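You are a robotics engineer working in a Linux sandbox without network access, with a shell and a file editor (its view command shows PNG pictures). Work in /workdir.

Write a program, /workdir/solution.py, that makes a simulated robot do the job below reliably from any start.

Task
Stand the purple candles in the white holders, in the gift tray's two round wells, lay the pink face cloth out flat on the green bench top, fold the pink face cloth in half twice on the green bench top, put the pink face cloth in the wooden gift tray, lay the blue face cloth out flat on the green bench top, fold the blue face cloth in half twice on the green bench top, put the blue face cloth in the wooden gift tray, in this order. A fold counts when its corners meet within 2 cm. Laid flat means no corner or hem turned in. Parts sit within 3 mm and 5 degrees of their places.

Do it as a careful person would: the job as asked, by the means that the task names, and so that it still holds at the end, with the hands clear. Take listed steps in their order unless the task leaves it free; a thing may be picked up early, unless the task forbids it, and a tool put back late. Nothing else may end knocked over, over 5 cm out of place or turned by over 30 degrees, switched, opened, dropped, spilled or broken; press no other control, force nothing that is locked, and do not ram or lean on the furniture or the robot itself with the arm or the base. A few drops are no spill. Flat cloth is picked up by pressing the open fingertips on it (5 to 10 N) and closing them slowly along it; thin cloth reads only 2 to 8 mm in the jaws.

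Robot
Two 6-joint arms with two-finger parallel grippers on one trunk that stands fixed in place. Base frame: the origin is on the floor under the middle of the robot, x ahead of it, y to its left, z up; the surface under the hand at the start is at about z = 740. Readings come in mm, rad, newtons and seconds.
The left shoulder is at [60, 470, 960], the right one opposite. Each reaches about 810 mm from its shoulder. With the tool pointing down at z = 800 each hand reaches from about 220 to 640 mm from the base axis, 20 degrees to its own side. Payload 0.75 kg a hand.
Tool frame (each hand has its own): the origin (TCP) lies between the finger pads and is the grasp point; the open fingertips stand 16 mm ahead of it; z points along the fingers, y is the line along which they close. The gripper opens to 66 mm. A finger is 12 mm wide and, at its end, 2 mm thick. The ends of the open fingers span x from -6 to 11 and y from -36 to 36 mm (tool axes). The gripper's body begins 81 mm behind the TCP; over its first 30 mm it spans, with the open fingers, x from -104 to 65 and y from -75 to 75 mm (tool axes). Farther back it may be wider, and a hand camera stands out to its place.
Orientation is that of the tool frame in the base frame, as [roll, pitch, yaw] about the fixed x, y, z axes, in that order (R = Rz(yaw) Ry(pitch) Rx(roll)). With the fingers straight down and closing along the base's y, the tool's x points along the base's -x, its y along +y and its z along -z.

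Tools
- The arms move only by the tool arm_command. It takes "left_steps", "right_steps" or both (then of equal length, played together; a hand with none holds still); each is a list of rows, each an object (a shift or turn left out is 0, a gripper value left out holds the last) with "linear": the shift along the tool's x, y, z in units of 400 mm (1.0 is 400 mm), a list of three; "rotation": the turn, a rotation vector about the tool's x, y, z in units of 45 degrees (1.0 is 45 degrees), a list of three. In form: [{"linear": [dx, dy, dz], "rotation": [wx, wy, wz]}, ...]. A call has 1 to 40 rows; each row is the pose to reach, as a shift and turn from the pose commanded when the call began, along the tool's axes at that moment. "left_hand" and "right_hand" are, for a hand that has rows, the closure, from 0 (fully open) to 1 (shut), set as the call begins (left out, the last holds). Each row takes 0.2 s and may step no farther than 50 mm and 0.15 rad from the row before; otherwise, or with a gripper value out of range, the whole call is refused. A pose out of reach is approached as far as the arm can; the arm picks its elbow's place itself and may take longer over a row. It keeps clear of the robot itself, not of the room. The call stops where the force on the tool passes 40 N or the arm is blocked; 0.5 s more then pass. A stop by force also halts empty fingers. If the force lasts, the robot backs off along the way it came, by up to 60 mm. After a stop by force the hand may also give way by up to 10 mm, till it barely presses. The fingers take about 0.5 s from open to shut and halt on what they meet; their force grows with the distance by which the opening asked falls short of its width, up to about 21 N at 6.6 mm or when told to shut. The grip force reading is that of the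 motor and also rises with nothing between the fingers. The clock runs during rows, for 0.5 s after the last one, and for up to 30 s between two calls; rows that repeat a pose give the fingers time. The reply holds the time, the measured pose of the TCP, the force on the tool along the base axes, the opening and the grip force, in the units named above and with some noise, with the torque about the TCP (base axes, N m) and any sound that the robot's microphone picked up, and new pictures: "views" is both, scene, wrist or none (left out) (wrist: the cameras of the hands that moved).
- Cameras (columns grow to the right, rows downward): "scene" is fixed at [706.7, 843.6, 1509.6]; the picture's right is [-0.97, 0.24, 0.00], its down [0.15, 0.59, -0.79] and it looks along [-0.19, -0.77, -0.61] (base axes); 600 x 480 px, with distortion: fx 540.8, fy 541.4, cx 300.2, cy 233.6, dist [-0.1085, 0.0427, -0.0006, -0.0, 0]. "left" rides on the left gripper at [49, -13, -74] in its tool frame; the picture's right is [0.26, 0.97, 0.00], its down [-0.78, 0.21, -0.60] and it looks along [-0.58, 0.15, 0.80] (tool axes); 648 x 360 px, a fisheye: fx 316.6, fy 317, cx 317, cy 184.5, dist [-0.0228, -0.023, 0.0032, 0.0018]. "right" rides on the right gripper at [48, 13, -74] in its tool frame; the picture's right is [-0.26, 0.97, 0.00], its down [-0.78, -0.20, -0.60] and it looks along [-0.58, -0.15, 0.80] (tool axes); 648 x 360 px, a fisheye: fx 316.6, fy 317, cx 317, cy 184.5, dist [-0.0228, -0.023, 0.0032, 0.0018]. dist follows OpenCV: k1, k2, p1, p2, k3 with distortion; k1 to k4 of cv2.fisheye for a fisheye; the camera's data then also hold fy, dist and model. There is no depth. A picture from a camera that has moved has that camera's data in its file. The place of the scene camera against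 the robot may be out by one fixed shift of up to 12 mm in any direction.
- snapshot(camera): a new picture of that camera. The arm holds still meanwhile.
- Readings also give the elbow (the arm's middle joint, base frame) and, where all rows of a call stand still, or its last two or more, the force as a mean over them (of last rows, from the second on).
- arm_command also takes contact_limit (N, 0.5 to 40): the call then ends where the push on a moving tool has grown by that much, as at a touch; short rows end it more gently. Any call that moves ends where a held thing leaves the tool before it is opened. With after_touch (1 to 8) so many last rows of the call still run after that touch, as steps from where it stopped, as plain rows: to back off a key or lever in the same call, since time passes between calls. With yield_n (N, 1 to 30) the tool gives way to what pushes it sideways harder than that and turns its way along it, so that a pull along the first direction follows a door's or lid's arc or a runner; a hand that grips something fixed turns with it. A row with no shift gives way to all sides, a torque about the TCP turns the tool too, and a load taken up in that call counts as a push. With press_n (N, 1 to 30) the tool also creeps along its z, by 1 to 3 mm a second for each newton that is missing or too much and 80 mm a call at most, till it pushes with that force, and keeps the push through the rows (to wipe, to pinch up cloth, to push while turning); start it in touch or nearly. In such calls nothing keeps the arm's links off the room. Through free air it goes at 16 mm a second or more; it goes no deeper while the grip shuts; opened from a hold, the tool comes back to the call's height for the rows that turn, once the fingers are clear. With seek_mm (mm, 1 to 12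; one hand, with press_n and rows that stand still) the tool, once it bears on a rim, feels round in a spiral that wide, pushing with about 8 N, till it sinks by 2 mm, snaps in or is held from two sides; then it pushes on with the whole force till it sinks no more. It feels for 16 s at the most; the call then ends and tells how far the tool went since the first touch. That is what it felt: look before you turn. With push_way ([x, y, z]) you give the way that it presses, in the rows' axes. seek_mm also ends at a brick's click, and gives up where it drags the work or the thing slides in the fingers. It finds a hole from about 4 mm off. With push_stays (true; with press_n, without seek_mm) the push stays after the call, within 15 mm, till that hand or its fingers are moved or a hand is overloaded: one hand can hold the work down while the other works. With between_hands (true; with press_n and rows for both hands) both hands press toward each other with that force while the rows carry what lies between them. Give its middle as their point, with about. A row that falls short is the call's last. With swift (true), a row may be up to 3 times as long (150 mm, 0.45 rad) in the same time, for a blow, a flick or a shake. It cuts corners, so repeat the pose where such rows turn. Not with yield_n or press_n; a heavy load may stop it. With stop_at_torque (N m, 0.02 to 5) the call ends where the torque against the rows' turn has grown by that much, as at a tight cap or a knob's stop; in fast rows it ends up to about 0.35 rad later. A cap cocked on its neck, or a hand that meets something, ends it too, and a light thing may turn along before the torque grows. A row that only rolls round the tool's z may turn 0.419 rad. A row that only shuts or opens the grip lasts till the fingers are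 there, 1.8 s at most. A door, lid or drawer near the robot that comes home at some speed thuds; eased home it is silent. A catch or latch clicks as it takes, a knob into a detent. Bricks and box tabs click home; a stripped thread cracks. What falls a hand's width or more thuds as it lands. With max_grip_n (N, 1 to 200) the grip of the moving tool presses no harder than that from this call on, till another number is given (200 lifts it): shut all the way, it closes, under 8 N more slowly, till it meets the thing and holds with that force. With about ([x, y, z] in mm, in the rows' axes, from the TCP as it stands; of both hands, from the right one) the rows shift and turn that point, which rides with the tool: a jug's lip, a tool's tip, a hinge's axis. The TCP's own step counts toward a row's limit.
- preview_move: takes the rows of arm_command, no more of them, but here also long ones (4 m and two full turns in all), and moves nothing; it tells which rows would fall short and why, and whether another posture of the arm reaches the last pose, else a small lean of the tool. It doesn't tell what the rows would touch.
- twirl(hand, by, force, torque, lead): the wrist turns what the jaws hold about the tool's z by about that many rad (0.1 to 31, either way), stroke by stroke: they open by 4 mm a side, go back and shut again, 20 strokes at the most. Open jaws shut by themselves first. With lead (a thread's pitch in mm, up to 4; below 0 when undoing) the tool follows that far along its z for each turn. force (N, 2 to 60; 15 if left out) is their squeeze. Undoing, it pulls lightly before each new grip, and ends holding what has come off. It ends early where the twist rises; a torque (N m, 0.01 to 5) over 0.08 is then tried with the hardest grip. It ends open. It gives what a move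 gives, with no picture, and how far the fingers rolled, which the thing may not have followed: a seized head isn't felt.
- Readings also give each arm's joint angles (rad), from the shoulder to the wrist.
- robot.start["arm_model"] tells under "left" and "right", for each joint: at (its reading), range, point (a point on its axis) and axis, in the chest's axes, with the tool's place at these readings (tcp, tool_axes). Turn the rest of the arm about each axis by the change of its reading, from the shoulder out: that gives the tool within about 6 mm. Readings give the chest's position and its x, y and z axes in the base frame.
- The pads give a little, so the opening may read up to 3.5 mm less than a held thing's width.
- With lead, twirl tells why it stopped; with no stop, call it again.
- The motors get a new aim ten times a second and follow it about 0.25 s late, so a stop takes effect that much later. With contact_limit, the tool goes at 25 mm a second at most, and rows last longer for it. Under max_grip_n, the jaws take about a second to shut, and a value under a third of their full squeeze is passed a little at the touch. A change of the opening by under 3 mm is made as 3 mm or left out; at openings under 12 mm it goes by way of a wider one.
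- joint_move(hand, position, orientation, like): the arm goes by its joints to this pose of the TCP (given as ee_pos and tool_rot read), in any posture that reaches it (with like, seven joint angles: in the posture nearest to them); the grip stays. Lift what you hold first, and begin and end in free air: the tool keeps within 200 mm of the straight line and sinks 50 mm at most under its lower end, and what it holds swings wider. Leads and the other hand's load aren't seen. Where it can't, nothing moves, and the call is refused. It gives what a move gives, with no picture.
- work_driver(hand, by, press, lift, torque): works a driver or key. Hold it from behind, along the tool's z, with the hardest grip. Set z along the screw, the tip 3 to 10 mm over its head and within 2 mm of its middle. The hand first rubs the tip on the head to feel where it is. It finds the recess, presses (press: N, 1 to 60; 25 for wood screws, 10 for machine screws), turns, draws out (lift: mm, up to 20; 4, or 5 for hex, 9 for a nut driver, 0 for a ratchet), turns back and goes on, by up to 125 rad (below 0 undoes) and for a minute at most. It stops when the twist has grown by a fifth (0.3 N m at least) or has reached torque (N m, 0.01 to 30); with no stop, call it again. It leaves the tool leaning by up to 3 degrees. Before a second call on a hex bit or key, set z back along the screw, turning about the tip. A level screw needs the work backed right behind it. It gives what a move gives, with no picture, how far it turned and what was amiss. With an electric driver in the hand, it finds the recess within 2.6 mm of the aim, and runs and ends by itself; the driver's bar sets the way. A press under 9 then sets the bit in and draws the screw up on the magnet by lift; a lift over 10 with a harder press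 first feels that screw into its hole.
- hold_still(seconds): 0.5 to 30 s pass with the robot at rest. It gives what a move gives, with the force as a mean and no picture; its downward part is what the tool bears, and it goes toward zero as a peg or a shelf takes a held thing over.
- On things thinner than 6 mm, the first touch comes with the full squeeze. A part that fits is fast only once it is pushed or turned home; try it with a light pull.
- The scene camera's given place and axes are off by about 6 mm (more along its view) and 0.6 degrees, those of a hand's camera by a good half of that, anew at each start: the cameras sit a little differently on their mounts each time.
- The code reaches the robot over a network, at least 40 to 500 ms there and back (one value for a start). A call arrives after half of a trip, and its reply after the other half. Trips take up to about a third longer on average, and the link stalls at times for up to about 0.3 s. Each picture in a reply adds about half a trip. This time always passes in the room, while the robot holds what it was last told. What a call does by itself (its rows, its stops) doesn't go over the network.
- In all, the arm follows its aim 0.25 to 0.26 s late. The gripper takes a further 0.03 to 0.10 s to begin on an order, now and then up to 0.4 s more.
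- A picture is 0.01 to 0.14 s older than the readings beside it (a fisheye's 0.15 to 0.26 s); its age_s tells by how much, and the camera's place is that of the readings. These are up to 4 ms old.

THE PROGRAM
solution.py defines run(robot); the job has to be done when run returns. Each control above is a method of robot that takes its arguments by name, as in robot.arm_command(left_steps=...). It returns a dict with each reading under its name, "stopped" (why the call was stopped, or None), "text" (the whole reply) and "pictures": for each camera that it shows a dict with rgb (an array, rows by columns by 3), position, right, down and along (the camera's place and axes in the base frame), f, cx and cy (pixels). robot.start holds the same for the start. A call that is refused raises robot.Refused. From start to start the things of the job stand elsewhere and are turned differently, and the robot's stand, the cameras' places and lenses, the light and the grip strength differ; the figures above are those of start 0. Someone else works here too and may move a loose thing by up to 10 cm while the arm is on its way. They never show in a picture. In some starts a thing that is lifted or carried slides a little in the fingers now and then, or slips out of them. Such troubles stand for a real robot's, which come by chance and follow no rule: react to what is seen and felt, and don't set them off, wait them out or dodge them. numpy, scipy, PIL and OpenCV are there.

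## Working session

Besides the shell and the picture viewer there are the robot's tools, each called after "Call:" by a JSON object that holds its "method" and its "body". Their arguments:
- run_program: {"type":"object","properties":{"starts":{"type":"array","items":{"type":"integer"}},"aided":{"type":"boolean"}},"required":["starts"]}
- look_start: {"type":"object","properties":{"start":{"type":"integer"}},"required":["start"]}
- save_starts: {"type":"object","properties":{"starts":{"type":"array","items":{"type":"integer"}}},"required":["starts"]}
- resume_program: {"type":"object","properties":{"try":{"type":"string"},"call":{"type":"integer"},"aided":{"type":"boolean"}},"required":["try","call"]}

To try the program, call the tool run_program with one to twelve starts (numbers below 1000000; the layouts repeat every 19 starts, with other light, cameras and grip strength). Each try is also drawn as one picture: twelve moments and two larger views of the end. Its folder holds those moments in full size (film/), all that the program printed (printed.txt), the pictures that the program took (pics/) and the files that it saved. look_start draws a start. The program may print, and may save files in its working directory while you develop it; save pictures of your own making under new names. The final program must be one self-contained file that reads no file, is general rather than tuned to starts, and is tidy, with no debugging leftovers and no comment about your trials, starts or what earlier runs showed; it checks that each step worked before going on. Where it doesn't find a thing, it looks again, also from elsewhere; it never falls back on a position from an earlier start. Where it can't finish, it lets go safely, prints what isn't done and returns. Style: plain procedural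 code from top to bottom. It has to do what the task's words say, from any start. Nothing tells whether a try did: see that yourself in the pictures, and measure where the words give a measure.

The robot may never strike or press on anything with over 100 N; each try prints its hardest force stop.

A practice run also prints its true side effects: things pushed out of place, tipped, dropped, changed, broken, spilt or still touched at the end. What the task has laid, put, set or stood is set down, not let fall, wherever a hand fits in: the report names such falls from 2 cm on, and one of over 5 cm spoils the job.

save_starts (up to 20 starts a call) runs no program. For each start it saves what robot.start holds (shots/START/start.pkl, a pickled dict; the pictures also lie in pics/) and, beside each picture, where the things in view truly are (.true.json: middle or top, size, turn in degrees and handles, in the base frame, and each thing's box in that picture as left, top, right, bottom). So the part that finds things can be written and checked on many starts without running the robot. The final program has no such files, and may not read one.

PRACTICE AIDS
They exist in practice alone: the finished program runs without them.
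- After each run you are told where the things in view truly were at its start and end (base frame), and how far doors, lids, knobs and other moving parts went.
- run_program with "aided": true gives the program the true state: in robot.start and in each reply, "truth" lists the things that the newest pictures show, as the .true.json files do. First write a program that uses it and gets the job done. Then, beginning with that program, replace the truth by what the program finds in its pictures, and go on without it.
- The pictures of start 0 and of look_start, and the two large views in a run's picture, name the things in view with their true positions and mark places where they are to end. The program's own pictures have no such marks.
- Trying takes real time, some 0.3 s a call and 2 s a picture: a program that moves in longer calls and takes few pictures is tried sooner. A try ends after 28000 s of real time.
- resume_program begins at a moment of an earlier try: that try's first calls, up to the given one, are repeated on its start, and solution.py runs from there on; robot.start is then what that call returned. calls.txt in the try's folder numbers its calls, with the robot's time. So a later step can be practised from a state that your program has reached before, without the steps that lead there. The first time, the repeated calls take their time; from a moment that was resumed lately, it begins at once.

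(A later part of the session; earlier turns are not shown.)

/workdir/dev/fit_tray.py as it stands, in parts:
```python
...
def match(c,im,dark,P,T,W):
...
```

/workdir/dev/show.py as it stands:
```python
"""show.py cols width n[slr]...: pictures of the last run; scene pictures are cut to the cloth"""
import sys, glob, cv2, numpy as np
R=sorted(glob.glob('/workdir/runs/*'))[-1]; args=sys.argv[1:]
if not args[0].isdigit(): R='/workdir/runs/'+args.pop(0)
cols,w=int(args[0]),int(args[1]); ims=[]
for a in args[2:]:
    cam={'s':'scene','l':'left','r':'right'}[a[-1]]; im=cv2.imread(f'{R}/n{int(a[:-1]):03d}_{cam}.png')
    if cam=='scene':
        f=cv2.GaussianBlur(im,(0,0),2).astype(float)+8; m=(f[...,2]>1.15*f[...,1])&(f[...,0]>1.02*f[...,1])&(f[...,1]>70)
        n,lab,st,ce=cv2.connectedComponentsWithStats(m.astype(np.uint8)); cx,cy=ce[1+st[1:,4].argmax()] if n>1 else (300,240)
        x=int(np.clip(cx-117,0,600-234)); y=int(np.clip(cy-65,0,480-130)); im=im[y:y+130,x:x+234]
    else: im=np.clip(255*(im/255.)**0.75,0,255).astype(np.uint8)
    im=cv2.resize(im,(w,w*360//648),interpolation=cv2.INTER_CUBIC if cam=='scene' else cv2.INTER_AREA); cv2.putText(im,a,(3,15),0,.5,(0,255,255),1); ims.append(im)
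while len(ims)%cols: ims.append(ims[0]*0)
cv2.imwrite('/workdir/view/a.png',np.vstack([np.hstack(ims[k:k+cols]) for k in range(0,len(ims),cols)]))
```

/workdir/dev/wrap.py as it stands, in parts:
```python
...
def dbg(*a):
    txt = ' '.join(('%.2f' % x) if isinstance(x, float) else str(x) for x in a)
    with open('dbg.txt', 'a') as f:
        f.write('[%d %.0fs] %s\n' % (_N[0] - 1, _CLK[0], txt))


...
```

View /workdir/view/a.png

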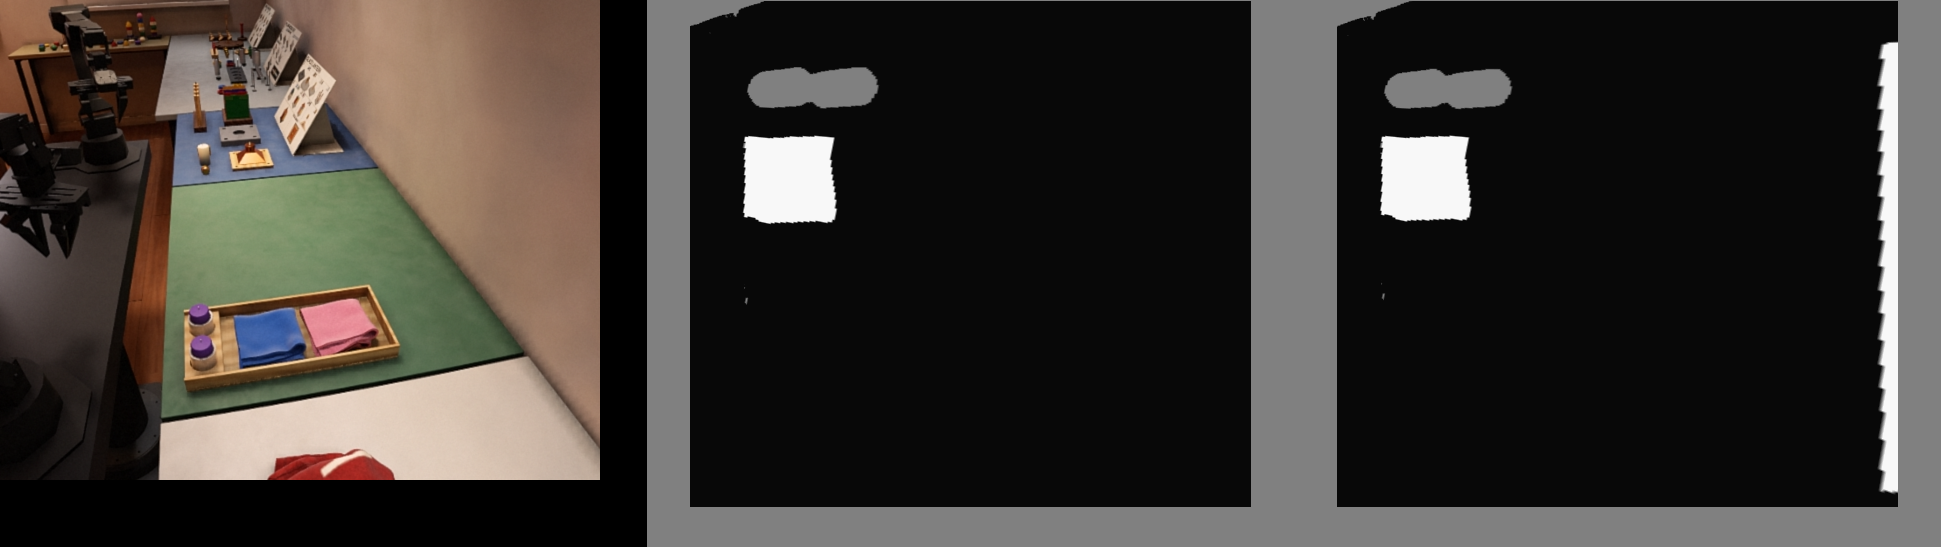

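```bash
cd /workdir/dev; grep -n "region" ../src/*.py; cat > t91.py <<'EOF'
"""per fold table: truth and measures (RUN...)"""
import sys,glob,re,numpy as np,pickle
def parse(runs):
    out=[]
    for R in runs:
      for run in sorted(glob.glob('/workdir/runs/%s_start*'%R)):
        cur=None
        for l in open(run+'/dbg.txt'):
            m=re.match(r'\[(\d+) (\d+)s\] (.*)',l)
            if not m: continue
            n,t,x=m.groups(); n=int(n)
            if x.startswith('VARIANTS'): cur={'run':run,'s':run.split('start')[1],'n':n,'meet':[],'T':{},'N':{},'W':[],'lines':[]}; out.append(cur)
            if cur is None: continue
            if x.startswith('PLAN') or x.startswith('PACKED'): cur=None; continue
            cur['lines'].append((n,x))
            m=re.match(r'TRUTH (.+) (pink|blue) (\S+) (\S+) (\S+) (\S+) sides',x)
            if m:
                tag=m.group(1); cur['name']=m.group(2)
                if tag not in cur['T']: cur['T'][tag]=np.array([[float(v) for v in g.split(',')] for g in m.groups()[2:]]); cur['N'][tag]=n
            if x.startswith('MEET'): cur['meet'].append(tuple(map(float,x.split()[1:])))
            if x.startswith('pinched'): cur['W'].append(float(x.split()[-1]))
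            if x.startswith('scooped left'): cur['WS']=float(x.split()[7]); cur['dS']=float(x.split()[5])
            if x.startswith('scooped right'): cur['WT']=float(x.split()[7]); cur['dT']=float(x.split()[5])
            if x.startswith('tail'): cur['Wd']=float(x.split('W')[1].split()[0])
            if x.startswith('fold 2 at'): cur['We']=float(x.split('W')[1].split()[0])
    for c in out:
        if 'pinched' in c['T']:
            P=c['T']['pinched']; o=np.argsort(P[:,0]); near=sorted(o[:2],key=lambda i:P[i,1]); far=sorted(o[2:],key=lambda i:P[i,1])
            order=[near[0],far[0],far[1],near[1]]  # nr fr fl nl
            c['T']={k:v[order] for k,v in c['T'].items()}
    return out
sp=lambda P:np.linalg.norm(P[:,None,:2]-P[:,:2],axis=2).max()
f=lambda v:'%3d,%3d'%(v[0],v[1])
if __name__=='__main__':
    for c in parse(sys.argv[1:]):
        T=c['T']
        if 'look1' not in T: print(c['s'],c['n'],'no look1'); continue
        P=T['look1']; s='%s %4d %s W%s L %s R %s m %2d %2d'%(c['s'],c['n'],c['name'][0],'/'.join('%.1f'%w for w in c['W'][:2]),f(P[2]-P[3]),f(P[1]-P[0]),c['meet'][0][0],c['meet'][1][0])
        if 'look2' in T:
            B=T['before']; P=T['look2']
            s+=' | W %.1f %.1f %.1f held %s | fr %s fl %s nl %s sp %2d m %2d'%(c['WS'],c['Wd'],c['We'],f(B[2]-B[3]),f(P[1]-P[0]),f(P[2]-P[0]),f(P[3]-P[0]),sp(P),c['meet'][2][0])
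        if 'folds 3' in T:
            P=T['folds 3']; s+=' | fr %s fl %s nl %s sp %2d m %s'%(f(P[1]-P[0]),f(P[2]-P[0]),f(P[3]-P[0]),sp(P),'%d'%c['meet'][3][0] if len(c['meet'])>3 else '-')
        print(s)
EOF
python3 t91.py 040
```

```text
../src/p4_seecloth.py:31:def cloth_outline(pic, name, foot=0.0, region=None):
../src/p4_seecloth.py:33:    low, high = world['bench'] + [[-60.0], [60.0]] if region is None else region
307  176 p W3.5/2.9 L   5,-12 R   2, 12 m 14 12 | W 6.1 5.5 5.2 held -14,-21 | fr   4,  7 fl  13, -5 nl   6,  8 sp 15 m 13 | fr  -1,  2 fl   8,  0 nl  -3, 14 sp 17 m 17
307  316 b W3.8/3.5 L   0,-13 R   0, 11 m 12 11 | W 4.6 4.1 3.8 held   0,  0 | fr   4,  3 fl   5,  7 nl  16, 21 sp 26 m 32
307  388 b W3.5/2.6 L  -6,-17 R  -2,  9 m 21 10
307  422 b W3.5/2.6 L  -5,-13 R   0,  7 m 16  8 | W 5.5 5.5 5.5 held -20, -3 | fr   1,  3 fl  10,-14 nl  11, -3 sp 19 m 21
307  536 b W3.5/4.3 L  -3,-11 R   0,  6 m 12  7 | W 6.1 6.1 5.2 held -15,  2 | fr  -2,  4 fl   9,-14 nl  15, -1 sp 21 m 18 | fr  -6,  6 fl  11,-15 nl   5, -4 sp 27 m 28
307  643 b W2.9/4.3 L   2, -4 R  -1,  8 m  4 10 | W 6.4 6.4 6.1 held -12, -1 | fr  -1,  5 fl   9,-13 nl  10,  2 sp 20 m 20 | fr  -7, -6 fl   4,-16 nl   1, -2 sp 16 m 18
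308  160 p W2.9/4.2 L  -4, -8 R  -1,  3 m  9  4 | W 6.5 5.7 5.2 held -19, -8 | fr  -1,  0 fl  10,-19 nl   8, -5 sp 21 m 27
308  229 p W3.4/3.9 L  -2, -9 R   9,  6 m  3 17 | W 5.7 5.2 5.2 held -11, -9 | fr   4, -1 fl   2, -7 nl   6,  1 sp  8 m 15 | fr   1, -7 fl   0, -8 nl  -1,  4 sp 12 m 12
308  352 b W3.1/3.6 L -10,-27 R   4, 10 m 27 12
308  397 b W2.6/3.4 L  -1,-23 R   4,  3 m 24  8
308  431 b W2.6/3.6 L  -4,-13 R   3,  4 m 14  6 | W 6.2 5.7 5.5 held -16, -8 | fr  -1, -4 fl   7, -9 nl  13, -8 sp 15 m 17 | fr   6,-14 fl  14,-19 nl  16,-18 sp 24 m 24
308  579 b W3.6/3.9 L  -6,-18 R   9, -3 m 23 16
308  624 b W4.2/4.2 L   3, -5 R   3,  8 m  5  9 | W 6.0 5.5 5.2 held -20, -4 | fr  -2,  5 fl   5, -5 nl   6, 10 sp 15 m 20 | fr -12, -5 fl  -6, -9 nl -13,  9 sp 19 m 20
309  137 p W3.5/2.6 L   7,-24 R  13,  7 m 25 16
309  182 p W3.5/4.3 L  -4, -5 R   1,  6 m  9  6 | W 8.6 6.6 6.6 held -16, -3 | fr  -1,  4 fl  14,-20 nl  11, -5 sp 28 m 27
309  274 p W3.7/2.6 L   0,-13 R   0,  8 m 13  9 | W 6.7 6.6 6.4 held -20, -4 | fr   0,  4 fl  10,-11 nl  13, -1 sp 18 m 20
309  345 p W3.7/2.6 L  -3,-22 R  -5,  9 m 27 12
309  464 p W2.9/3.4 L  -3,-17 R   8,  8 m 15 13 | W 6.2 5.4 5.4 held -20,-12 | fr  11,  1 fl  11, -7 nl  10,  7 sp 14 m 14 | fr   8, -2 fl   9, -2 nl   3, 11 sp 14 m 12
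309  541 b W2.9/3.8 L   3, -1 R -14, 13 m  3 22
309  630 b W3.8/3.7 L  -8,-22 R  -7, 14 m 27 19
309  789 b W4.0/2.6 L   2, -4 R -12,  8 m  3 16 | W 7.5 6.4 6.1 held   7,  3 | fr  -9,  8 fl  12,-11 nl   5,  7 sp 28 m 35
309  889 b W2.7/2.9 L   7,  7 R -10, 16 m 13 19 | W 6.6 6.1 5.4 held  -4, -4 | fr -10, 16 fl  25,-29 nl  12, -5 sp 57 m 59
309 1021 b W2.4/3.8 L   8, -6 R  -9,  9 m  8 15 | W 5.4 5.1 4.5 held  -3,-20 | fr  -9, 10 fl   6, -5 nl  -2, 18 sp 24 m 19 | fr -16,  1 fl   1,-10 nl -14, 11 sp 25 m 27
309 1138 b W3.8/3.8 L   1,-10 R   4,  6 m 15  9
310  180 p W4.2/3.9 L  -2, -5 R   0,  8 m  5 11 | W 6.1 5.6 5.4 held -13, -7 | fr   0,  5 fl  -1, -4 nl   4,  6 sp 11 m 12 | fr  -4, -1 fl  -2, -9 nl  -2,  4 sp 13 m 14
310  258 b W4.8/4.4 L  -2,-12 R  -3,  8 m 10 12 | W 6.0 5.4 5.3 held -16, -3 | fr  -1,  2 fl  -3, -1 nl   0, 14 sp 15 m 17 | fr  -8, -7 fl -11, -1 nl -13, 12 sp 19 m 21
310  368 b W3.9/3.7 L  -9,-15 R   2,  3 m 21  6
310  424 b W4.1/4.1 L   3,  2 R -10, 21 m  6 26
310  469 b W3.7/3.7 L   1,-10 R  13,  4 m  9 17 | W 6.1 5.8 5.6 held -19, -4 | fr   6,  1 fl  -2,  3 nl  -2,  7 sp 10 m 20 | fr  10, -9 fl  -1, -3 nl  -5,  3 sp 19 m 20
310  565 b W4.1/2.7 L -10,-16 R   6,  4 m 25  7
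310  610 b W4.2/4.1 L  -9,-11 R -10,  6 m 18 15 | W 7.7 6.0 5.8 held -17,  2 | fr  -9,  4 fl  -7,-10 nl  -3,  4 sp 14 m 21
310  671 b W3.7/2.6 L -10,-28 R  16,  9 m 28 22
310  705 b W3.7/3.9 L   0, -6 R   9, 13 m  4 18 | W 8.3 6.6 6.5 held  -4,-10 | fr   1, 10 fl  16,-21 nl   4, -5 sp 34 m 40
310  775 b W3.9/2.6 L   8,  1 R   1, 10 m 11 13 | W 9.5 8.0 7.0 held   6, -1 | fr   4,  4 fl  19,-18 nl  10, -1 sp 26 m 37
310  876 b W3.7/3.1 L   5,  0 R  -2, 13 m  7 13 | W 7.5 6.1 6.0 held  -5, -6 | fr   1, 10 fl   4, -8 nl   0, 13 sp 21 m 23
310  935 b W4.2/3.9 L   3, -4 R  -7,  8 m  7 14 | W 8.8 7.8 7.1 held  -2,  1 | fr  -3,  6 fl   4,-13 nl   4,  4 sp 20 m 27
310 1103 b W4.2/3.9 L  -2,-15 R   6,  7 m 17 10 | W 7.7 5.8 5.8 held -24, -8 | fr  -1,  3 fl   5, -6 nl   1,  5 sp 11 m 14
311  141 p W4.0/4.1 L  -6,-20 R   0, 18 m 18 20
311  319 p W3.2/4.1 L  -2,-14 R   2,  7 m 15 10 | W 5.8 5.4 5.2 held  -5, -9 | fr   0,  3 fl  12,-13 nl   9,  2 sp 20 m 19 | fr  -5, -7 fl   8,-18 nl   2, -2 sp 19 m 19
311  395 b W3.8/3.1 L  -6,-20 R   3,  0 m 26  4
311  484 b W4.1/4.1 L   3, -9 R   7,  4 m 10 13 | W 6.7 6.1 6.1 held  -6, -9 | fr   6,  0 fl  11, -8 nl   4,  5 sp 14 m 17 | fr  -3, -7 fl   0, -9 nl  -9,  5 sp 16 m 17
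312  158 p W3.7/3.7 L  -4,-19 R   4,  5 m 21  8
312  192 p W3.7/3.7 L  -9,-14 R   3,  7 m 23  8
312  237 p W3.7/3.4 L  -8,-13 R   1,  7 m 19  8 | W 7.1 5.4 5.4 held -16,-10 | fr   0,  1 fl   0,  0 nl  11, -1 sp 11 m 13 | fr  -3, -5 fl  -7, -1 nl   0,  4 sp  9 m 11
312  328 b W2.7/3.7 L  -8,-15 R   7,  1 m  0 11 | W 6.1 5.4 5.4 held -20,-12 | fr   7, -6 fl  -5,  3 nl   4,  3 sp 15 m 18 | fr  14,-15 fl  -4, -7 nl   2, -3 sp 20 m 21
312  433 b W3.4/4.1 L   0,-18 R  16, 13 m 18 22
312  478 b W3.4/3.4 L  -6,-24 R  10,  8 m 27 16
312  523 b W3.7/3.7 L  -2, -9 R  10,  7 m  8 17 | W 7.8 7.5 7.5 held -18, -6 | fr   5,  1 fl   0,  4 nl   8,  3 sp  8 m 15 | fr   0,  1 fl  -6,  3 nl   0,  5 sp  6 m 9
313  237 p W3.8/3.0 L  -4,-16 R  12,  7 m 17 16 | W 5.4 4.3 4.1 held  -1,-11 | fr  12,  3 fl   6, 13 nl   2, 23 sp 23 m 26
313  297 p W3.8/2.7 L  -1,-13 R   4, -1 m 13  4 | W 6.2 5.4 4.6 held  -2, -1 | fr   4, -4 fl   5, -3 nl  16,  6 sp 17 m 20
313  377 p W3.8/3.5 L   5,-10 R   9,  0 m 13 10 | W 6.2 5.7 5.4 held  -8,-12 | fr   9, -3 fl   4, -1 nl   7,  4 sp  9 m 10 | fr  10,-14 fl   2,-11 nl   2, -7 sp 17 m 5
313  464 b W3.8/4.1 L -11,-19 R  12,  6 m 24 13
313  498 b W3.8/4.1 L  -2,-14 R   2, 15 m 14 17 | W 7.6 7.0 7.0 held -19,-10 | fr  -2, 10 fl   8, -2 nl  14,  1 sp 18 m 20
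313  557 b W4.1/3.5 L  -4,-12 R   4,  2 m 12  5 | W 6.5 5.9 4.1 held   2,  9 | fr   0,  0 fl   8, -1 nl  23, 15 sp 27 m 31
313  648 b W4.1/3.8 L  -3,-12 R   7, -1 m 15  7 | W 8.4 7.6 7.6 held -22, -9 | fr   0, -4 fl   1, -3 nl   9, -2 sp  9 m 11 | fr   0,-14 fl   0, -5 nl   5, -2 sp 14 m 14
314  184 p W4.0/4.6 L  -4,-19 R   9, -4 m 20 10
314  218 p W4.6/4.0 L  -5, -3 R -15, 13 m 11 22
314  317 p W4.0/3.0 L  -6,-17 R   2, 13 m 21 14
314  351 p W4.3/4.6 L  -2, -6 R   3,  4 m  4  7 | W 7.9 6.9 6.3 held -17, -6 | fr   0,  0 fl   5, -9 nl   5,  2 sp 11 m 14 | fr  -3, -5 fl   3, -9 nl   0,  4 sp 13 m 13
314  438 b W4.3/2.6 L -10,-20 R  17, -8 m 26 22
314  472 b W4.0/2.6 L  -8,-18 R   7,  0 m 25  9
314  539 b W4.3/4.0 L  -3, -4 R  -2,  6 m  8  7 | W 6.9 5.9 5.9 held -18, -2 | fr  -3,  3 fl   1, -6 nl   7,  6 sp 13 m 14 | fr  -7, -1 fl   0, -9 nl   2,  7 sp 16 m 16
315  214 p W3.5/4.3 L  -9,-22 R  11,  3 m 26 10
315  259 p W3.8/4.3 L  -4,-14 R   2,  5 m 14  7 | W 6.5 5.9 5.7 held -15,  1 | fr   1,  2 fl   0, -3 nl   6,  2 sp  7 m 10 | fr  -4, -6 fl  -7, -2 nl  -6,  6 sp 12 m 12
315  336 b W4.3/4.3 L  -1, -9 R   4, 10 m 10 13 | W 7.0 6.5 6.5 held -11, -7 | fr   1,  3 fl  11,-12 nl  12,  0 sp 18 m 19 | fr  -3, -5 fl   7,-13 nl   4,  1 sp 14 m 16
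316  198 p W3.9/4.3 L  -9,-15 R  -1,  3 m 21  2
316  267 p W4.0/3.9 L  -4, -6 R  -8, 16 m 11 21
316  325 p W2.6/2.8 L   7, -9 R   2,  6 m 13  7 | W 7.2 5.9 5.8 held  -8, -9 | fr   3,  3 fl  19,-20 nl  11, -4 sp 28 m 30
316  395 p W3.9/3.7 L  -3, -5 R  -9, 16 m 10 23
316  440 p W3.9/3.7 L   4, -4 R  -7,  4 m  6 11 | W 9.2 8.5 5.5 held  -1, -7 | fr  -7,  6 fl   3, -9 nl   0, 11 sp 20 m 20 | fr  -6, -9 fl   4,-21 nl  -5, -5 sp 21 m 19
316  517 b W3.9/3.6 L  -3, -7 R  -1,  6 m 11  6 | W 6.3 5.6 5.4 held -12,-10 | fr   0,  4 fl   9,-10 nl   9,  5 sp 16 m 16 | fr  -4, -2 fl   7,-12 nl   2,  3 sp 15 m 17
317  143 p W3.5/2.8 L  -3,-10 R -10,  7 m  9 14 | W 7.0 7.0 6.8 held -14,  0 | fr  -9,  7 fl  -1, -6 nl  -1, 11 sp 17 m 18 | fr -12, -3 fl  -5, -7 nl -10, 10 sp 17 m 19
317  251 b W3.8/2.5 L  -1,-12 R   0,  5 m 11  6 | W 6.1 5.5 5.3 held -19, -4 | fr   1,  3 fl   5, -2 nl   8,  6 sp 10 m 12 | fr  -6, -6 fl   0, -7 nl  -2,  4 sp 11 m -
318  123 p W3.6/4.0 L   6,-12 R   6,  9 m 14 12 | W 6.3 5.6 5.3 held   8, -4 | fr   7,  5 fl  55,-25 nl  49,-14 sp 60 m 50
318  227 p W4.0/2.6 L   5,-14 R   4,  4 m 16  7 | W 4.6 4.3 4.0 held   8,  7 | fr   5,  0 fl  51,-19 nl  55,  0 sp 55 m 12 | fr  -3, -3 fl  47, -4 nl  48, 11 sp 52 m -
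318  332 p W4.0/4.0 L   2,-11 R   0,  6 m 13  5 | W 5.9 5.3 5.3 held  -3,-13 | fr   0,  2 fl  13,-13 nl  16,  1 sp 19 m 19 | fr  -5, -4 fl  11,-16 nl   9, -2 sp 20 m 20
318  407 p W4.0/4.0 L  -3,-14 R  -1,  0 m  9  2 | W 5.9 5.6 5.3 held -12, -6 | fr  -3, -3 fl   7,-17 nl  12, -4 sp 18 m 22
318  487 p W4.0/2.6 L  -7,-11 R -14,  3 m 17  3 | W 6.3 5.9 5.9 held -19, -7 | fr -14,  4 fl  12,-13 nl  20, -4 sp 34 m 35
318  557 p W4.0/4.0 L  -2,-10 R   0,  5 m  3  7 | W 6.3 5.9 5.6 held -18,  2 | fr  -3,  2 fl   9,-10 nl  15,  0 sp 18 m 17 | fr -10, -6 fl   6,-15 nl   5, -5 sp 18 m 21
318  704 p W4.0/4.0 L  -3,-14 R   4, -1 m 13  7 | W 5.0 4.3 4.3 held -16, -6 | fr   4, -4 fl  42,-24 nl  48,-11 sp 49 m 47
318  763 p W4.3/2.6 L  -3,-18 R   2,  8 m 18  9 | W 4.6 4.3 4.0 held   5,  3 | fr   4,  3 fl  45,-15 nl  52,  1 sp 52 m 54
318  863 p W4.0/4.0 L  -2,-10 R   3,  3 m 12  6 | W 8.6 7.9 7.6 held  -5,-11 | fr   0,  0 fl  11, -9 nl  16, -1 sp 16 m 18 | fr  40,-45 fl  48,-54 nl  50,-49 sp 72 m -
318  964 p W2.6/4.0 L  -5,-16 R   5,  4 m  0  7 | W 6.3 5.6 5.6 held -26,-18 | fr   5,  1 fl  18,-11 nl  18,  2 sp 21 m 23
```

```bash
cd /workdir; grep -E "^\[(13[4-9]|14[0-9]|15[0-2]) " runs/040_start318/dbg.txt | cut -c1-200; echo; grep -E "^\[(24[0-9]|25[0-6]) " runs/040_start318/dbg.txt | cut -c1-200; grep calibrated runs/040_start3*/dbg.txt | cut -c10-200
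```

```text
[134 293s] quiet sight left [327.1  93.6] [-4.  1.] 0.97
[134 293s] quiet sight right [ 306.5 -161.3] [ 1. -2.] 0.98
[134 293s] TRUTH look1 pink 323,94,5 329,82,19 311,-153,20 305,-162,6 sides [13, 236, 11, 257] spread 256 open 0.51 top 21
[134 293s] MISS left [ 6.5 -1. ] with [-0. -0.]
[134 293s] MISS right [-6.   3.5] with [-0. -0.]
[134 293s] MEET 14.23 20.00
[134 293s] MEET 12.98 20.00
[135 297s] TRUTH folds 1 pink 323,94,5 329,82,19 311,-153,20 305,-162,6 sides [13, 236, 11, 257] spread 256 open 0.51 top 21
[135 297s] SHAPE 1 [131.4 267.2] misfit 11 area 0.52 [378.4 -43.8] True
[136 302s] quiet sight left [320.   93.1] [ 2. -2.] 0.95
[137 304s] quiet sight left [322.   91.1] [ 1. -1.] 0.95
[138 306s] quiet sight left [361.   88.1] [0. 2.] 0.97
[141 312s] scooped left z 2.9 depth 14.9 W 6.30 lean 0.15
[142 315s] quiet sight scene [307.6  39.4] [15. -9.] 0.70
[142 315s] TRUTH dragged pink 335,280,21 344,276,39 276,53,19 269,48,6 sides [10, 233, 9, 241] spread 241 open 0.49 top 39
[142 315s] tail [322.6  30.4] W 5.60 tip [361.2 260.1 753.2]
[143 319s] quiet sight right [322.6  30.4] [-42.  14.] 0.81
[143 319s] TRUTH before pink 335,280,21 343,276,39 276,53,19 269,48,6 sides [9, 233, 9, 241] spread 241 open 0.49 top 39
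[143 319s] lower [281.4  48.8] [275.1  59.3]
[145 326s] quiet sight left [322.6  30.4] [-20.   7.] 0.75
[145 326s] TRUTH arc2 pink 328,109,89 331,90,94 277,53,19 270,48,6 sides [19, 65, 9, 84] spread 84 open 0.30 top 94
[146 328s] fold 2 at [352.2  62.5 775.9] W 5.30 edge [302.6  37.4]
[150 339s] quiet sight right [322.6  30.4] [-43.  13.] 0.93
[150 339s] TRUTH look2 pink 319,34,24 325,23,17 277,53,19 270,48,6 sides [13, 57, 9, 51] spread 60 open 0.30 top 34
[150 339s] upper [319.6  34.5] [275.5  55.7]
[150 339s] MEET 50.87 20.00
[151 342s] TRUTH folds 1 pink 319,34,24 325,23,17 277,53,19 270,48,6 sides [13, 57, 9, 51] spread 60 open 0.30 top 34
[151 342s] SHAPE 1 [160.1 140.1] misfit 32 area 0.31 [355.9  82.7] False
[151 342s] PLAN 0.94 {'left': (array([269.3,  40.2]), 17.0)}
[152 347s] quiet sight left [269.3  40.2] [ 2. 10.] 0.95

[240 584s] quiet sight left [321.2  98.3] [ 4. -4.] 0.95
[241 586s] quiet sight left [325.2  94.3] [1. 1.] 0.95
[242 588s] quiet sight left [364.1  92.3] [0. 3.] 0.97
[245 594s] scooped left z 2.8 depth 15.0 W 4.60 lean 0.15
[246 596s] quiet sight scene [308.6  40.5] [ 14. -16.] 0.70
[246 596s] TRUTH dragged pink 275,47,12 342,276,39 334,269,11 270,47,3 sides [239, 11, 231, 5] spread 240 open 0.49 top 39
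[246 596s] tail [322.6  24.5] W 4.30 tip [362.2 261.2 753.8]
[247 600s] quiet sight right [322.6  24.5] [-43.  13.] 0.88
[247 600s] TRUTH before pink 275,47,12 342,276,39 334,269,11 270,47,3 sides [239, 11, 231, 5] spread 240 open 0.49 top 39
[247 600s] lower [276.1  44.7] [273.9  49.4]
[249 608s] quiet sight left [322.6  24.5] [-19.  10.] 0.73
[249 608s] TRUTH arc2 pink 275,47,12 321,88,87 327,111,76 270,47,3 sides [62, 24, 86, 5] spread 85 open 0.31 top 87
[250 610s] fold 2 at [355.   59.8 776.9] W 4.00 edge [303.6  34.5]
[254 621s] quiet sight right [322.6  24.5] [-43.  13.] 0.81
[254 621s] TRUTH look2 pink 275,47,12 321,28,19 325,47,31 270,47,3 sides [50, 19, 55, 5] spread 55 open 0.30 top 37
[254 621s] upper [278.4  41.5] [274.7  46.3]
[254 621s] MEET 12.17 20.00
[255 624s] TRUTH folds 2 pink 275,47,12 321,28,19 325,47,31 270,47,3 sides [50, 19, 55, 5] spread 55 open 0.30 top 37
[255 624s] SHAPE 2 [159.2 140.9] misfit 21 area 0.31 [357.4  83. ] True
[255 624s] SCOOPV {'s3': 'D', 'grip3': 200, 'down': 0.9, 'up': 0.65}
[256 624s] tray [99, 97] [ 496.5 -288.5    0. ]
start307/dbg.txt:[7 19s] calibrated [-0.4 -0.2 -0.   0.   1.4 -0.6 -2.1] [-1.5  1.6 -0.1] [-1.2  0.  -0.  -0.   3.3  0.   1.6] [ 0.4 -1.3  0.3  3.1 -5.7 -0. ] cost 6.8
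start308/dbg.txt:[7 19s] calibrated [ 0.1 -0.1  0.  -0.1 -0.9  1.8  0.9] [ 4.4 -1.4  0.2] [-0.3  0.1 -0.   0.1  0.6 -0.  -1.3] [ 0.3 -0.8  0.2  3.7  7.5 -0. ] cost 7.9
start309/dbg.txt:[7 19s] calibrated [-0.1 -0.1 -0.   0.1 -0.5 -0.  -1.9] [ 0.1 -0.8 -0. ] [-0.1 -0.1 -0.   0.1  0.4 -0.7 -3.5] [ -1.4  -0.9   0.3  -5.9 -13.7  -0. ] cost 6.7
start310/dbg.txt:[7 20s] calibrated [-0.4 -0.2  0.  -0.   1.2  0.4 -0.7] [ 1.2  0.9 -0. ] [-0.4 -0.   0.   0.3  0.9 -1.  -2.6] [-1.8 -1.1 -0.2  5.6 10.5  0. ] cost 6.8
start311/dbg.txt:[7 19s] calibrated [-0.7 -0.3 -0.  -0.   2.2  1.1  4.3] [ 2.5  2.5 -0.1] [-1.2 -0.2  0.   0.1  3.5 -0.2 -3.4] [  0.1  -3.    0.4  11.  -13.1  -0. ] cost 20.1
start312/dbg.txt:[7 18s] calibrated [ 0.3 -0.  -0.   0.1 -1.7  3.3  0.4] [ 9.3 -2.1  0.2] [ 0.4 -0.  -0.   0.2 -1.2  1.1  3.5] [  3.3  -0.4   0.4  12.7 -16.3  -0. ] cost 25.1
start313/dbg.txt:[7 20s] calibrated [ 1.7  0.3 -0.  -0.2 -6.6  1.7  8.8] [ 1.7 -6.6  0.1] [ 1.2  0.1 -0.   0.2 -3.6  0.1 -0. ] [ 0.8  2.  -0.4  5.4 18.1  0. ] cost 39.9
start314/dbg.txt:[7 18s] calibrated [ 0.9 -0.  -0.  -0.  -3.   1.  -1.2] [ 1.9 -1.8  0. ] [ 0.1  0.   0.   0.1 -0.6 -0.1  2.4] [-0.2  0.1  0.6  3.3  1.2 -0. ] cost 8.0
start315/dbg.txt:[7 19s] calibrated [ 0.2 -0.2 -0.   0.  -0.  -3.   2.7] [-9.4  2.4 -0.2] [ 1.5  0.3 -0.  -0.2 -4.6  0.9 -1.2] [ 2.1  3.7 -0.3 -6.9 -5.7  0. ] cost 22.3
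start316/dbg.txt:[7 20s] calibrated [-1.5 -0.5  0.  -0.1  5.2 -0.1  5.1] [-0.9  5.2 -0.4] [-0.3  0.   0.   0.   1.8  2.8 -1.4] [  9.5  -1.3   0.2   4.6 -10.7  -0. ] cost 28.3
start317/dbg.txt:[7 20s] calibrated [-0.  -0.1  0.  -0.1  0.3  0.1  2.3] [-0.4  0.4 -0. ] [ 0.2  0.  -0.  -0.  -0.1  0.6 -0.9] [ 2.3  0.1 -0.5 -3.2 -8.6  0. ] cost 4.0
start318/dbg.txt:[7 20s] calibrated [ 0.7 -0.1  0.  -0.1 -2.   1.3  1.1] [ 2.1 -0.2 -0.1] [-0.2 -0.3  0.   0.4  0.4 -0.5 -2.2] [  1.   -1.7   0.  -11.    8.8  -0. ] cost 10.4
```

```bash
cd /workdir/dev; python3 show.py 040_start318 3 560 142s 143r 145l 150r 254r 884s; cat > t92.py <<'EOF'
from t91 import *
for c in parse(['039','040']):
    if 'dragged' not in c['T']: continue
    L=[x for n,x in c['lines']]; i=[k for k,x in enumerate(L) if x.startswith('quiet sight scene')][0]
    v=[float(a) for a in re.findall(r'-?\d+\.?\d*',L[i])]; prior=np.array(v[:2]); off=np.array(v[2:4]); P=c['T']['dragged']; t=np.minimum(P[0,:2],P[1,:2])
    j=[x for x in L[i:] if x.startswith('quiet sight right')]; k=[x for x in L[i:] if x.startswith('quiet sight left')]
    w=[float(a) for a in re.findall(r'-?\d+\.?\d*',j[0])]; u=[float(a) for a in re.findall(r'-?\d+\.?\d*',k[0])] if k else [0]*5
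    drag=P[3,1]-c['T']['look1'][3,1]
    print(c['s'],c['n'],'drag %3d'%drag,'true-prior',f(t-prior),'scene err',f(prior+off-t),v[4],'right err',f(np.add(w[:2],w[2:4])-t),w[4],'left err',f(np.add(u[:2],u[2:4])-t),u[4])
EOF
python3 t92.py | awk 'NR%2==0 || /^318/' | cut -c1-130
```

```text
200 285 drag 146 true-prior -23,  6 scene err   0,  1 0.68 right err   2,  0 0.91 left err   2,  0 0.95
200 493 drag 154 true-prior -15,  5 scene err -12,  9 0.73 right err   0,  0 0.93 left err  -1, 10 0.55
200 664 drag 139 true-prior -13,  8 scene err -10,  6 0.67 right err   0,  1 0.93 left err   2,  0 0.67
201 462 drag 199 true-prior -41,  9 scene err   1, 10 0.82 right err   1,  4 0.96 left err   3, -2 0.94
201 730 drag 191 true-prior -16, -4 scene err   0,  6 0.82 right err   0,  2 0.94 left err   0,  2 0.98
202 242 drag 173 true-prior -35,  1 scene err  -2, 11 0.74 right err   0,  3 0.96 left err   3, -4 0.65
203 195 drag 202 true-prior -19, -5 scene err  -1,  5 0.78 right err   2,  1 0.98 left err   3,  0 0.99
203 346 drag 196 true-prior -38,  6 scene err   2,  3 0.74 right err   4,  1 0.94 left err   2,  1 0.94
203 529 drag 179 true-prior -27,  6 scene err   0,  4 0.76 right err   2,  1 0.96 left err   3,  0 0.98
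204 981 drag 192 true-prior -10,  4 scene err   2,  3 0.78 right err   0,  0 0.96 left err   2, -1 0.99
205 275 drag 195 true-prior -25,  3 scene err  -3,  6 0.66 right err   3,  3 0.96 left err   3,  1 0.99
205 461 drag 179 true-prior   0,-15 scene err   1,  5 0.77 right err   3,  2 0.97 left err   4,  0 0.98
205 703 drag 180 true-prior -18, -4 scene err  -1,  5 0.74 right err   4,  2 0.98 left err   4,  2 0.98
206 268 drag  63 true-prior -20,  0 scene err  -1,  7 0.75 right err   1,  3 0.96 left err   3,  0 0.78
207 269 drag 177 true-prior   1, -3 scene err   0,  7 0.77 right err   1,  0 0.97 left err   2, -4 0.97
208 164 drag 163 true-prior -20,  3 scene err  -2,  4 0.75 right err   2, -1 0.95 left err   2, -2 0.98
208 388 drag 154 true-prior   2, -6 scene err  -2,  7 0.79 right err   2, -1 0.98 left err   2, -1 0.98
210 330 drag 201 true-prior -21, -1 scene err   0,  4 0.82 right err   0,  0 0.97 left err   0,  0 0.98
210 715 drag 200 true-prior  -3,  0 scene err   0,  2 0.8 right err   0,  0 0.97 left err   1,  0 1.0
210 913 drag 179 true-prior -25,  7 scene err   0,  5 0.79 right err   0,  1 0.95 left err   1, -2 0.99
211 391 drag  83 true-prior -36,  5 scene err   0,  4 0.8 right err   2,  1 0.97 left err   2,  2 0.98
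307 176 drag 191 true-prior -26,  0 scene err   0,  7 0.82 right err   0,  2 0.97 left err   1,  2 0.98
307 422 drag 191 true-prior -17, -6 scene err   1,  5 0.77 right err   0,  3 0.97 left err   1,  2 0.97
307 643 drag 197 true-prior -18, -5 scene err   1,  5 0.73 right err   0,  2 0.97 left err   1,  3 0.96
308 229 drag  36 true-prior -12, -1 scene err  -1,  4 0.81 right err  -1,  0 0.97 left err   0,  0 0.98
308 624 drag  91 true-prior -23,  0 scene err   0,  3 0.71 right err   0,  0 0.97 left err   2,  0 0.98
309 274 drag 179 true-prior -13, -5 scene err   2,  7 0.83 right err   0,  0 0.97 left err   2, -3 0.96
309 789 drag 176 true-prior -30,  3 scene err  13,  1 0.73 right err   7,  0 0.74 left err   5, -2 0.75
309 1021 drag 171 true-prior -23, -1 scene err  11,  3 0.73 right err   6,  0 0.79 left err   3,  1 0.82
310 258 drag 201 true-prior -22, -1 scene err  -9, -3 0.85 right err   3,  2 0.95 left err   3,  0 0.98
310 610 drag 194 true-prior -12,  0 scene err  -5,  0 0.85 right err   2,  7 0.79 left err   6,  1 0.99
310 775 drag 193 true-prior -24,  1 scene err  -2,  1 0.86 right err   2,  2 0.96 left err   4, -2 0.99
310 935 drag 197 true-prior -39,  6 scene err  -7,  0 0.85 right err   3,  1 0.9 left err   4, -4 0.78
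311 319 drag 148 true-prior  -9, -4 scene err  -1,  7 0.77 right err   1,  0 0.95 left err   3,  1 0.99
312 237 drag  79 true-prior -17,  5 scene err  -2,  3 0.73 right err   0,  2 0.97 left err   2,  0 0.98
312 523 drag  95 true-prior -21,  3 scene err  -2,  0 0.75 right err   0,  0 0.97 left err   3, -2 0.98
313 297 drag  94 true-prior -28,  4 scene err  -3, -5 0.87 right err   1,  0 0.9 left err   4, -5 0.73
313 498 drag 106 true-prior   3, -1 scene err  -9, -2 0.84 right err   1, -3 0.98 left err   2,  1 0.88
313 648 drag 105 true-prior  -9,  2 scene err  -6,-10 0.85 right err   0,  0 0.93 left err   2,  1 0.83
314 539 drag 118 true-prior -14,  0 scene err  -1,  4 0.72 right err   0,  0 0.97 left err   2,  0 0.94
315 336 drag 185 true-prior -12, -4 scene err   2,  6 0.83 right err  -1,  2 0.96 left err   4,  0 1.0
316 440 drag 205 true-prior -38,  2 scene err   3, 14 0.72 right err   0,  3 0.89 left err   3,  0 0.87
317 143 drag 170 true-prior -19, -6 scene err   7,  5 0.71 right err   5, -1 0.77 left err   1,  2 0.92
318 123 drag 186 true-prior -38,  8 scene err  53,-17 0.7 right err  11, -3 0.81 left err  33,-10 0.75
318 227 drag 171 true-prior -38,  6 scene err  52,-22 0.7 right err   9, -9 0.88 left err  33,-12 0.73
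318 332 drag 180 true-prior -14,  3 scene err  21, -4 0.71 right err   2, -1 0.96 left err   4, -2 0.97
318 407 drag 187 true-prior  -3, -3 scene err  14,-10 0.72 right err   1,  0 0.97 left err   3, -4 0.95
318 487 drag 195 true-prior -29,  2 scene err  39,-13 0.71 right err   0,  3 0.95 left err  22, -2 0.69
318 557 drag 172 true-prior  -2, -3 scene err   9, -2 0.65 right err   2, -3 0.96 left err   2, -3 0.94
318 704 drag 171 true-prior -27,  0 scene err  34,-15 0.72 right err   1,  0 0.96 left err  40,-11 0.54
318 763 drag 138 true-prior -41,  6 scene err  50,-22 0.7 right err   9, -5 0.68 left err  32,-10 0.69
318 863 drag 172 true-prior -14, -1 scene err  26,-10 0.73 right err   2, -2 0.97 left err   5, -4 0.98
318 964 drag 192 true-prior -23,  8 scene err  32,-11 0.71 right err   2, -2 0.96 left err  12, -3 0.7[ WARN:0@0.081] global loadsave.cpp:275 findDecoder imread_('/workdir/runs/040_start318/n884_scene.png'): can't open/read file: check file path/integrity
Traceback (most recent call last):
  File "/workdir/dev/show.py", line 9, in <module>
    f=cv2.GaussianBlur(im,(0,0),2).astype(float)+8; m=(f[...,2]>1.15*f[...,1])&(f[...,0]>1.02*f[...,1])&(f[...,1]>70)
      ~~~~~~~~~~~~~~~~^^^^^^^^^^^^
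cv2.error: OpenCV(4.12.0) /io/opencv/modules/imgproc/src/smooth.dispatch.cpp:618: error: (-215:Assertion failed) !_src.empty() in function 'GaussianBlur'
```

View /workdir/view/a.png

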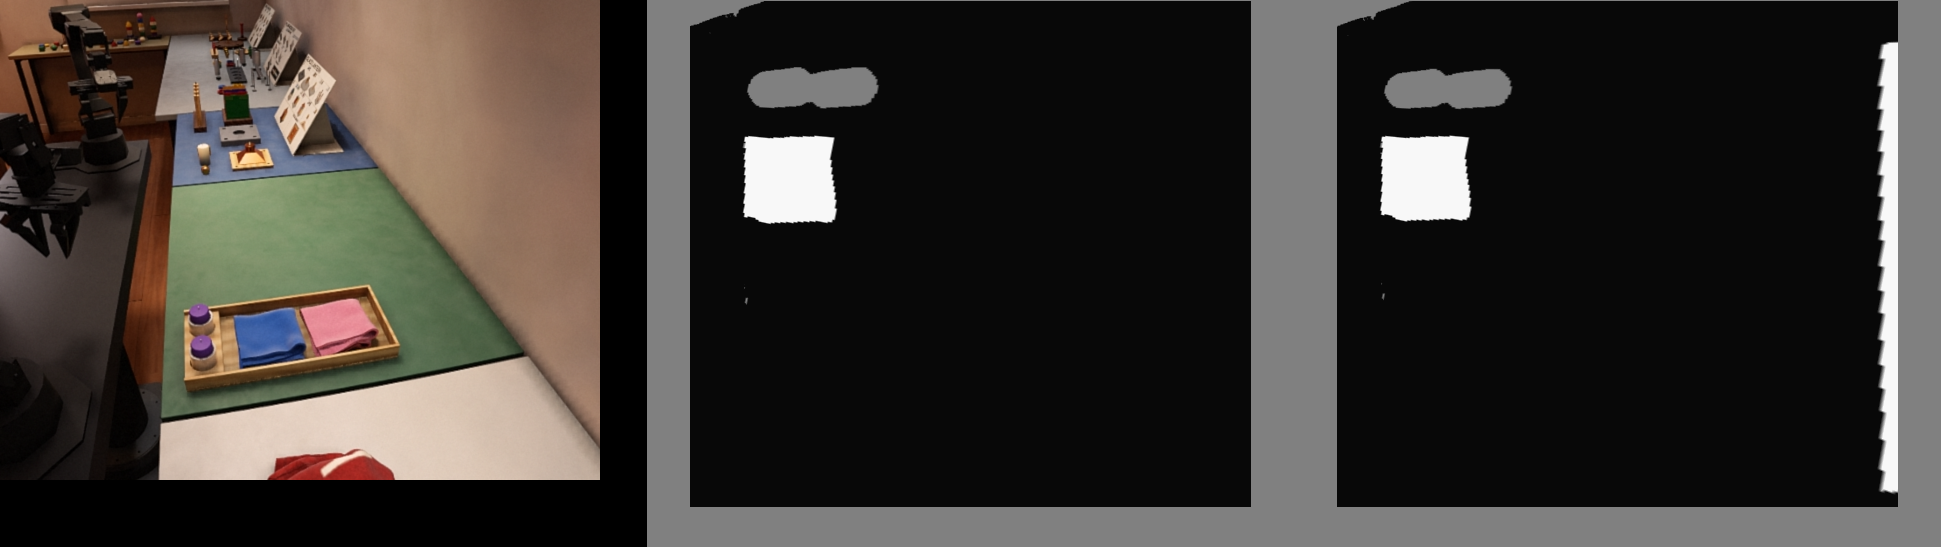

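```bash
cd /workdir/dev; cat > t93.py <<'EOF'
from t91 import *
np.set_printoptions(precision=2,suppress=True,linewidth=170)
rows=[]
nums=lambda s:[float(a) for a in re.findall(r'-?\d+\.?\d*',s)]
for c in parse(['039','040']):
    T=c['T']
    if 'look2' not in T: continue
    L=[x for n,x in c['lines']]; i=[k for k,x in enumerate(L) if x.startswith('quiet sight scene')][0]
    v=nums(L[i]); prior=np.array(v[:2]); P=T['before']; t=np.minimum(P[0,:2],P[1,:2])
    fa=nums([x for x in L if x.startswith('fold 2 at')][0][9:]); tip=np.array(fa[:3]); edge=np.array(fa[4:6])
    tl=nums([x for x in L if x.startswith('tail')][0]); tip0=np.array(tl[3:6])
    if np.abs(edge-t).max()>14: continue
    Q=T['look2']; A=T['look1']
    rows.append(dict(s=c['s'],n=c['n'],name=c['name'],skew=(t-prior)[0],span=(t-prior)[1],Rx=(P[1]-P[0])[0],Ry=(P[1]-P[0])[1],Lx=(A[2]-A[3])[0],Ly=(A[2]-A[3])[1],
      WS=c['WS'],Wd=c['Wd'],We=c['We'],dS=c['dS'],ex=(edge-t)[0],ey=(edge-t)[1],tx=(tip[:2]-edge)[0],ty=(tip[:2]-edge)[1],tz=tip[2]-740,
      hx=(P[3,0]-tip0[0]),hy=P[3,1]-tip0[1],gx=P[2,0]-tip0[0],gy=P[2,1]-tip0[1],
      nlx=(Q[3]-Q[0])[0],nly=(Q[3]-Q[0])[1],flx=(Q[2]-Q[0])[0],fly=(Q[2]-Q[0])[1],mv=np.linalg.norm(Q[0,:2]-P[0,:2])))
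D={k:np.array([r[k] for r in rows]) for k in rows[0]}
def reg(y,feats,per=False,show=True):
    X=np.c_[np.ones(len(y)),np.array([D[k]-D[k].mean() for k in feats]).T]
    b=np.linalg.lstsq(X,y,rcond=None)[0]; r=y-X@b; H=X@np.linalg.inv(X.T@X)@X.T; loo=r/(1-np.diag(H)); se=np.sqrt(np.diag(np.linalg.inv(X.T@X))*r.var()*len(y)/(len(y)-len(b)))
    if show:
        w=np.concatenate([r[D['s']==s]-r[D['s']==s].mean() for s in set(D['s'])]); 
        print('  sd %.1f -> loo %.1f within %.1f'%(y.std(),loo.std(),np.sqrt((w**2).sum()/(len(w)-len(set(D['s']))-len(feats)))),' '.join('%s %.2f(%.1f)'%(k,x,x/e) for k,x,e in zip(['c']+feats,b,se)))
    return r
if __name__=='__main__':
    print(len(rows),{k:(round(float(v.mean()),1),round(float(v.std()),1)) for k,v in D.items() if v.dtype!='<U3' and k not in('s','name')})
    for k,t in (('nlx','tx'),('flx','tx'),('nly','ty'),('fly','ty')):
        y=D[k]-(D[t]-D[t].mean()); print(k,'less aim')
        reg(y,['skew','span','Rx','Ry','Lx','Ly','WS','Wd','We','dS'])
        reg(y,['skew','span','Rx','Ry','Lx','Ly','Wd','ex','ey','hx','hy','gx','gy'])
EOF
python3 t93.py
```

```text
92 {'n': (458.2, 236.6), 'skew': (-19.4, 11.0), 'span': (0.7, 5.3), 'Rx': (2.0, 4.8), 'Ry': (4.3, 4.2), 'Lx': (-0.0, 4.9), 'Ly': (-9.6, 4.7), 'WS': (7.0, 1.1), 'Wd': (6.1, 0.9), 'We': (5.8, 0.9), 'dS': (15.4, 1.3), 'ex': (2.9, 1.8), 'ey': (-0.3, 2.5), 'tx': (49.6, 2.2), 'ty': (24.1, 2.9), 'tz': (36.2, 1.3), 'hx': (-25.6, 5.2), 'hy': (22.8, 4.3), 'gx': (-37.0, 6.5), 'gy': (15.7, 6.5), 'nlx': (6.3, 5.8), 'nly': (3.1, 6.6), 'flx': (6.0, 7.8), 'fly': (-8.4, 8.2), 'mv': (1.2, 1.4)}
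nlx less aim
  sd 5.3 -> loo 5.8 within 5.0 c 6.35(12.0) skew 0.23(3.2) span 0.31(2.0) Rx 0.01(0.1) Ry -0.17(-0.9) Lx 0.14(1.1) Ly 0.00(0.0) WS -2.40(-2.6) Wd 3.67(2.2) We -1.69(-1.2) dS -0.02(-0.0)
  sd 5.3 -> loo 4.7 within 3.9 c 6.35(14.7) skew 0.15(2.5) span 0.11(0.7) Rx 0.20(1.7) Ry -0.22(-1.6) Lx -0.05(-0.3) Ly 0.01(0.1) Wd 0.68(1.1) ex 0.58(2.1) ey -0.24(-1.2) hx 0.33(3.0) hy -0.63(-3.9) gx 0.22(2.1) gy -0.04(-0.4)
flx less aim
  sd 7.4 -> loo 5.6 within 5.1 c 6.02(11.3) skew 0.24(3.3) span 0.15(0.9) Rx 0.10(0.7) Ry 0.14(0.7) Lx 1.06(8.4) Ly -0.06(-0.4) WS -0.71(-0.8) Wd 0.10(0.1) We 0.38(0.3) dS 0.43(0.9)
  sd 7.4 -> loo 5.1 within 4.1 c 6.02(12.8) skew 0.19(2.9) span -0.00(-0.0) Rx 0.31(2.4) Ry 0.22(1.4) Lx 0.76(4.5) Ly -0.05(-0.3) Wd 0.24(0.4) ex 0.81(2.7) ey -0.16(-0.7) hx 0.17(1.5) hy -0.19(-1.1) gx 0.29(2.5) gy -0.09(-0.7)
nly less aim
  sd 6.3 -> loo 5.7 within 5.4 c 3.13(5.7) skew -0.31(-4.1) span -0.32(-2.0) Rx -0.02(-0.1) Ry 0.18(0.9) Lx 0.02(0.2) Ly -0.27(-1.7) WS 3.38(3.5) Wd -2.74(-1.5) We -2.94(-2.0) dS -0.37(-0.7)
  sd 6.3 -> loo 6.0 within 5.4 c 3.13(5.6) skew -0.19(-2.4) span -0.03(-0.2) Rx 0.05(0.3) Ry 0.18(1.0) Lx -0.29(-1.4) Ly -0.10(-0.5) Wd -1.63(-2.1) ex -0.50(-1.4) ey 0.55(2.0) hx -0.23(-1.6) hy -0.15(-0.7) gx 0.20(1.4) gy -0.14(-1.0)
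fly less aim
  sd 8.0 -> loo 6.9 within 6.2 c -8.45(-12.6) skew -0.23(-2.6) span -0.11(-0.5) Rx 0.31(1.7) Ry 0.02(0.1) Lx -0.36(-2.3) Ly -0.63(-3.3) WS 2.00(1.7) Wd -0.53(-0.2) We -2.06(-1.2) dS -0.94(-1.5)
  sd 8.0 -> loo 6.9 within 6.0 c -8.45(-12.9) skew -0.16(-1.7) span 0.06(0.3) Rx 0.33(1.8) Ry -0.14(-0.7) Lx -0.61(-2.6) Ly -0.34(-1.4) Wd 0.24(0.3) ex -0.60(-1.4) ey 0.66(2.1) hx -0.05(-0.3) hy -0.13(-0.5) gx 0.06(0.4) gy -0.28(-1.7)
```

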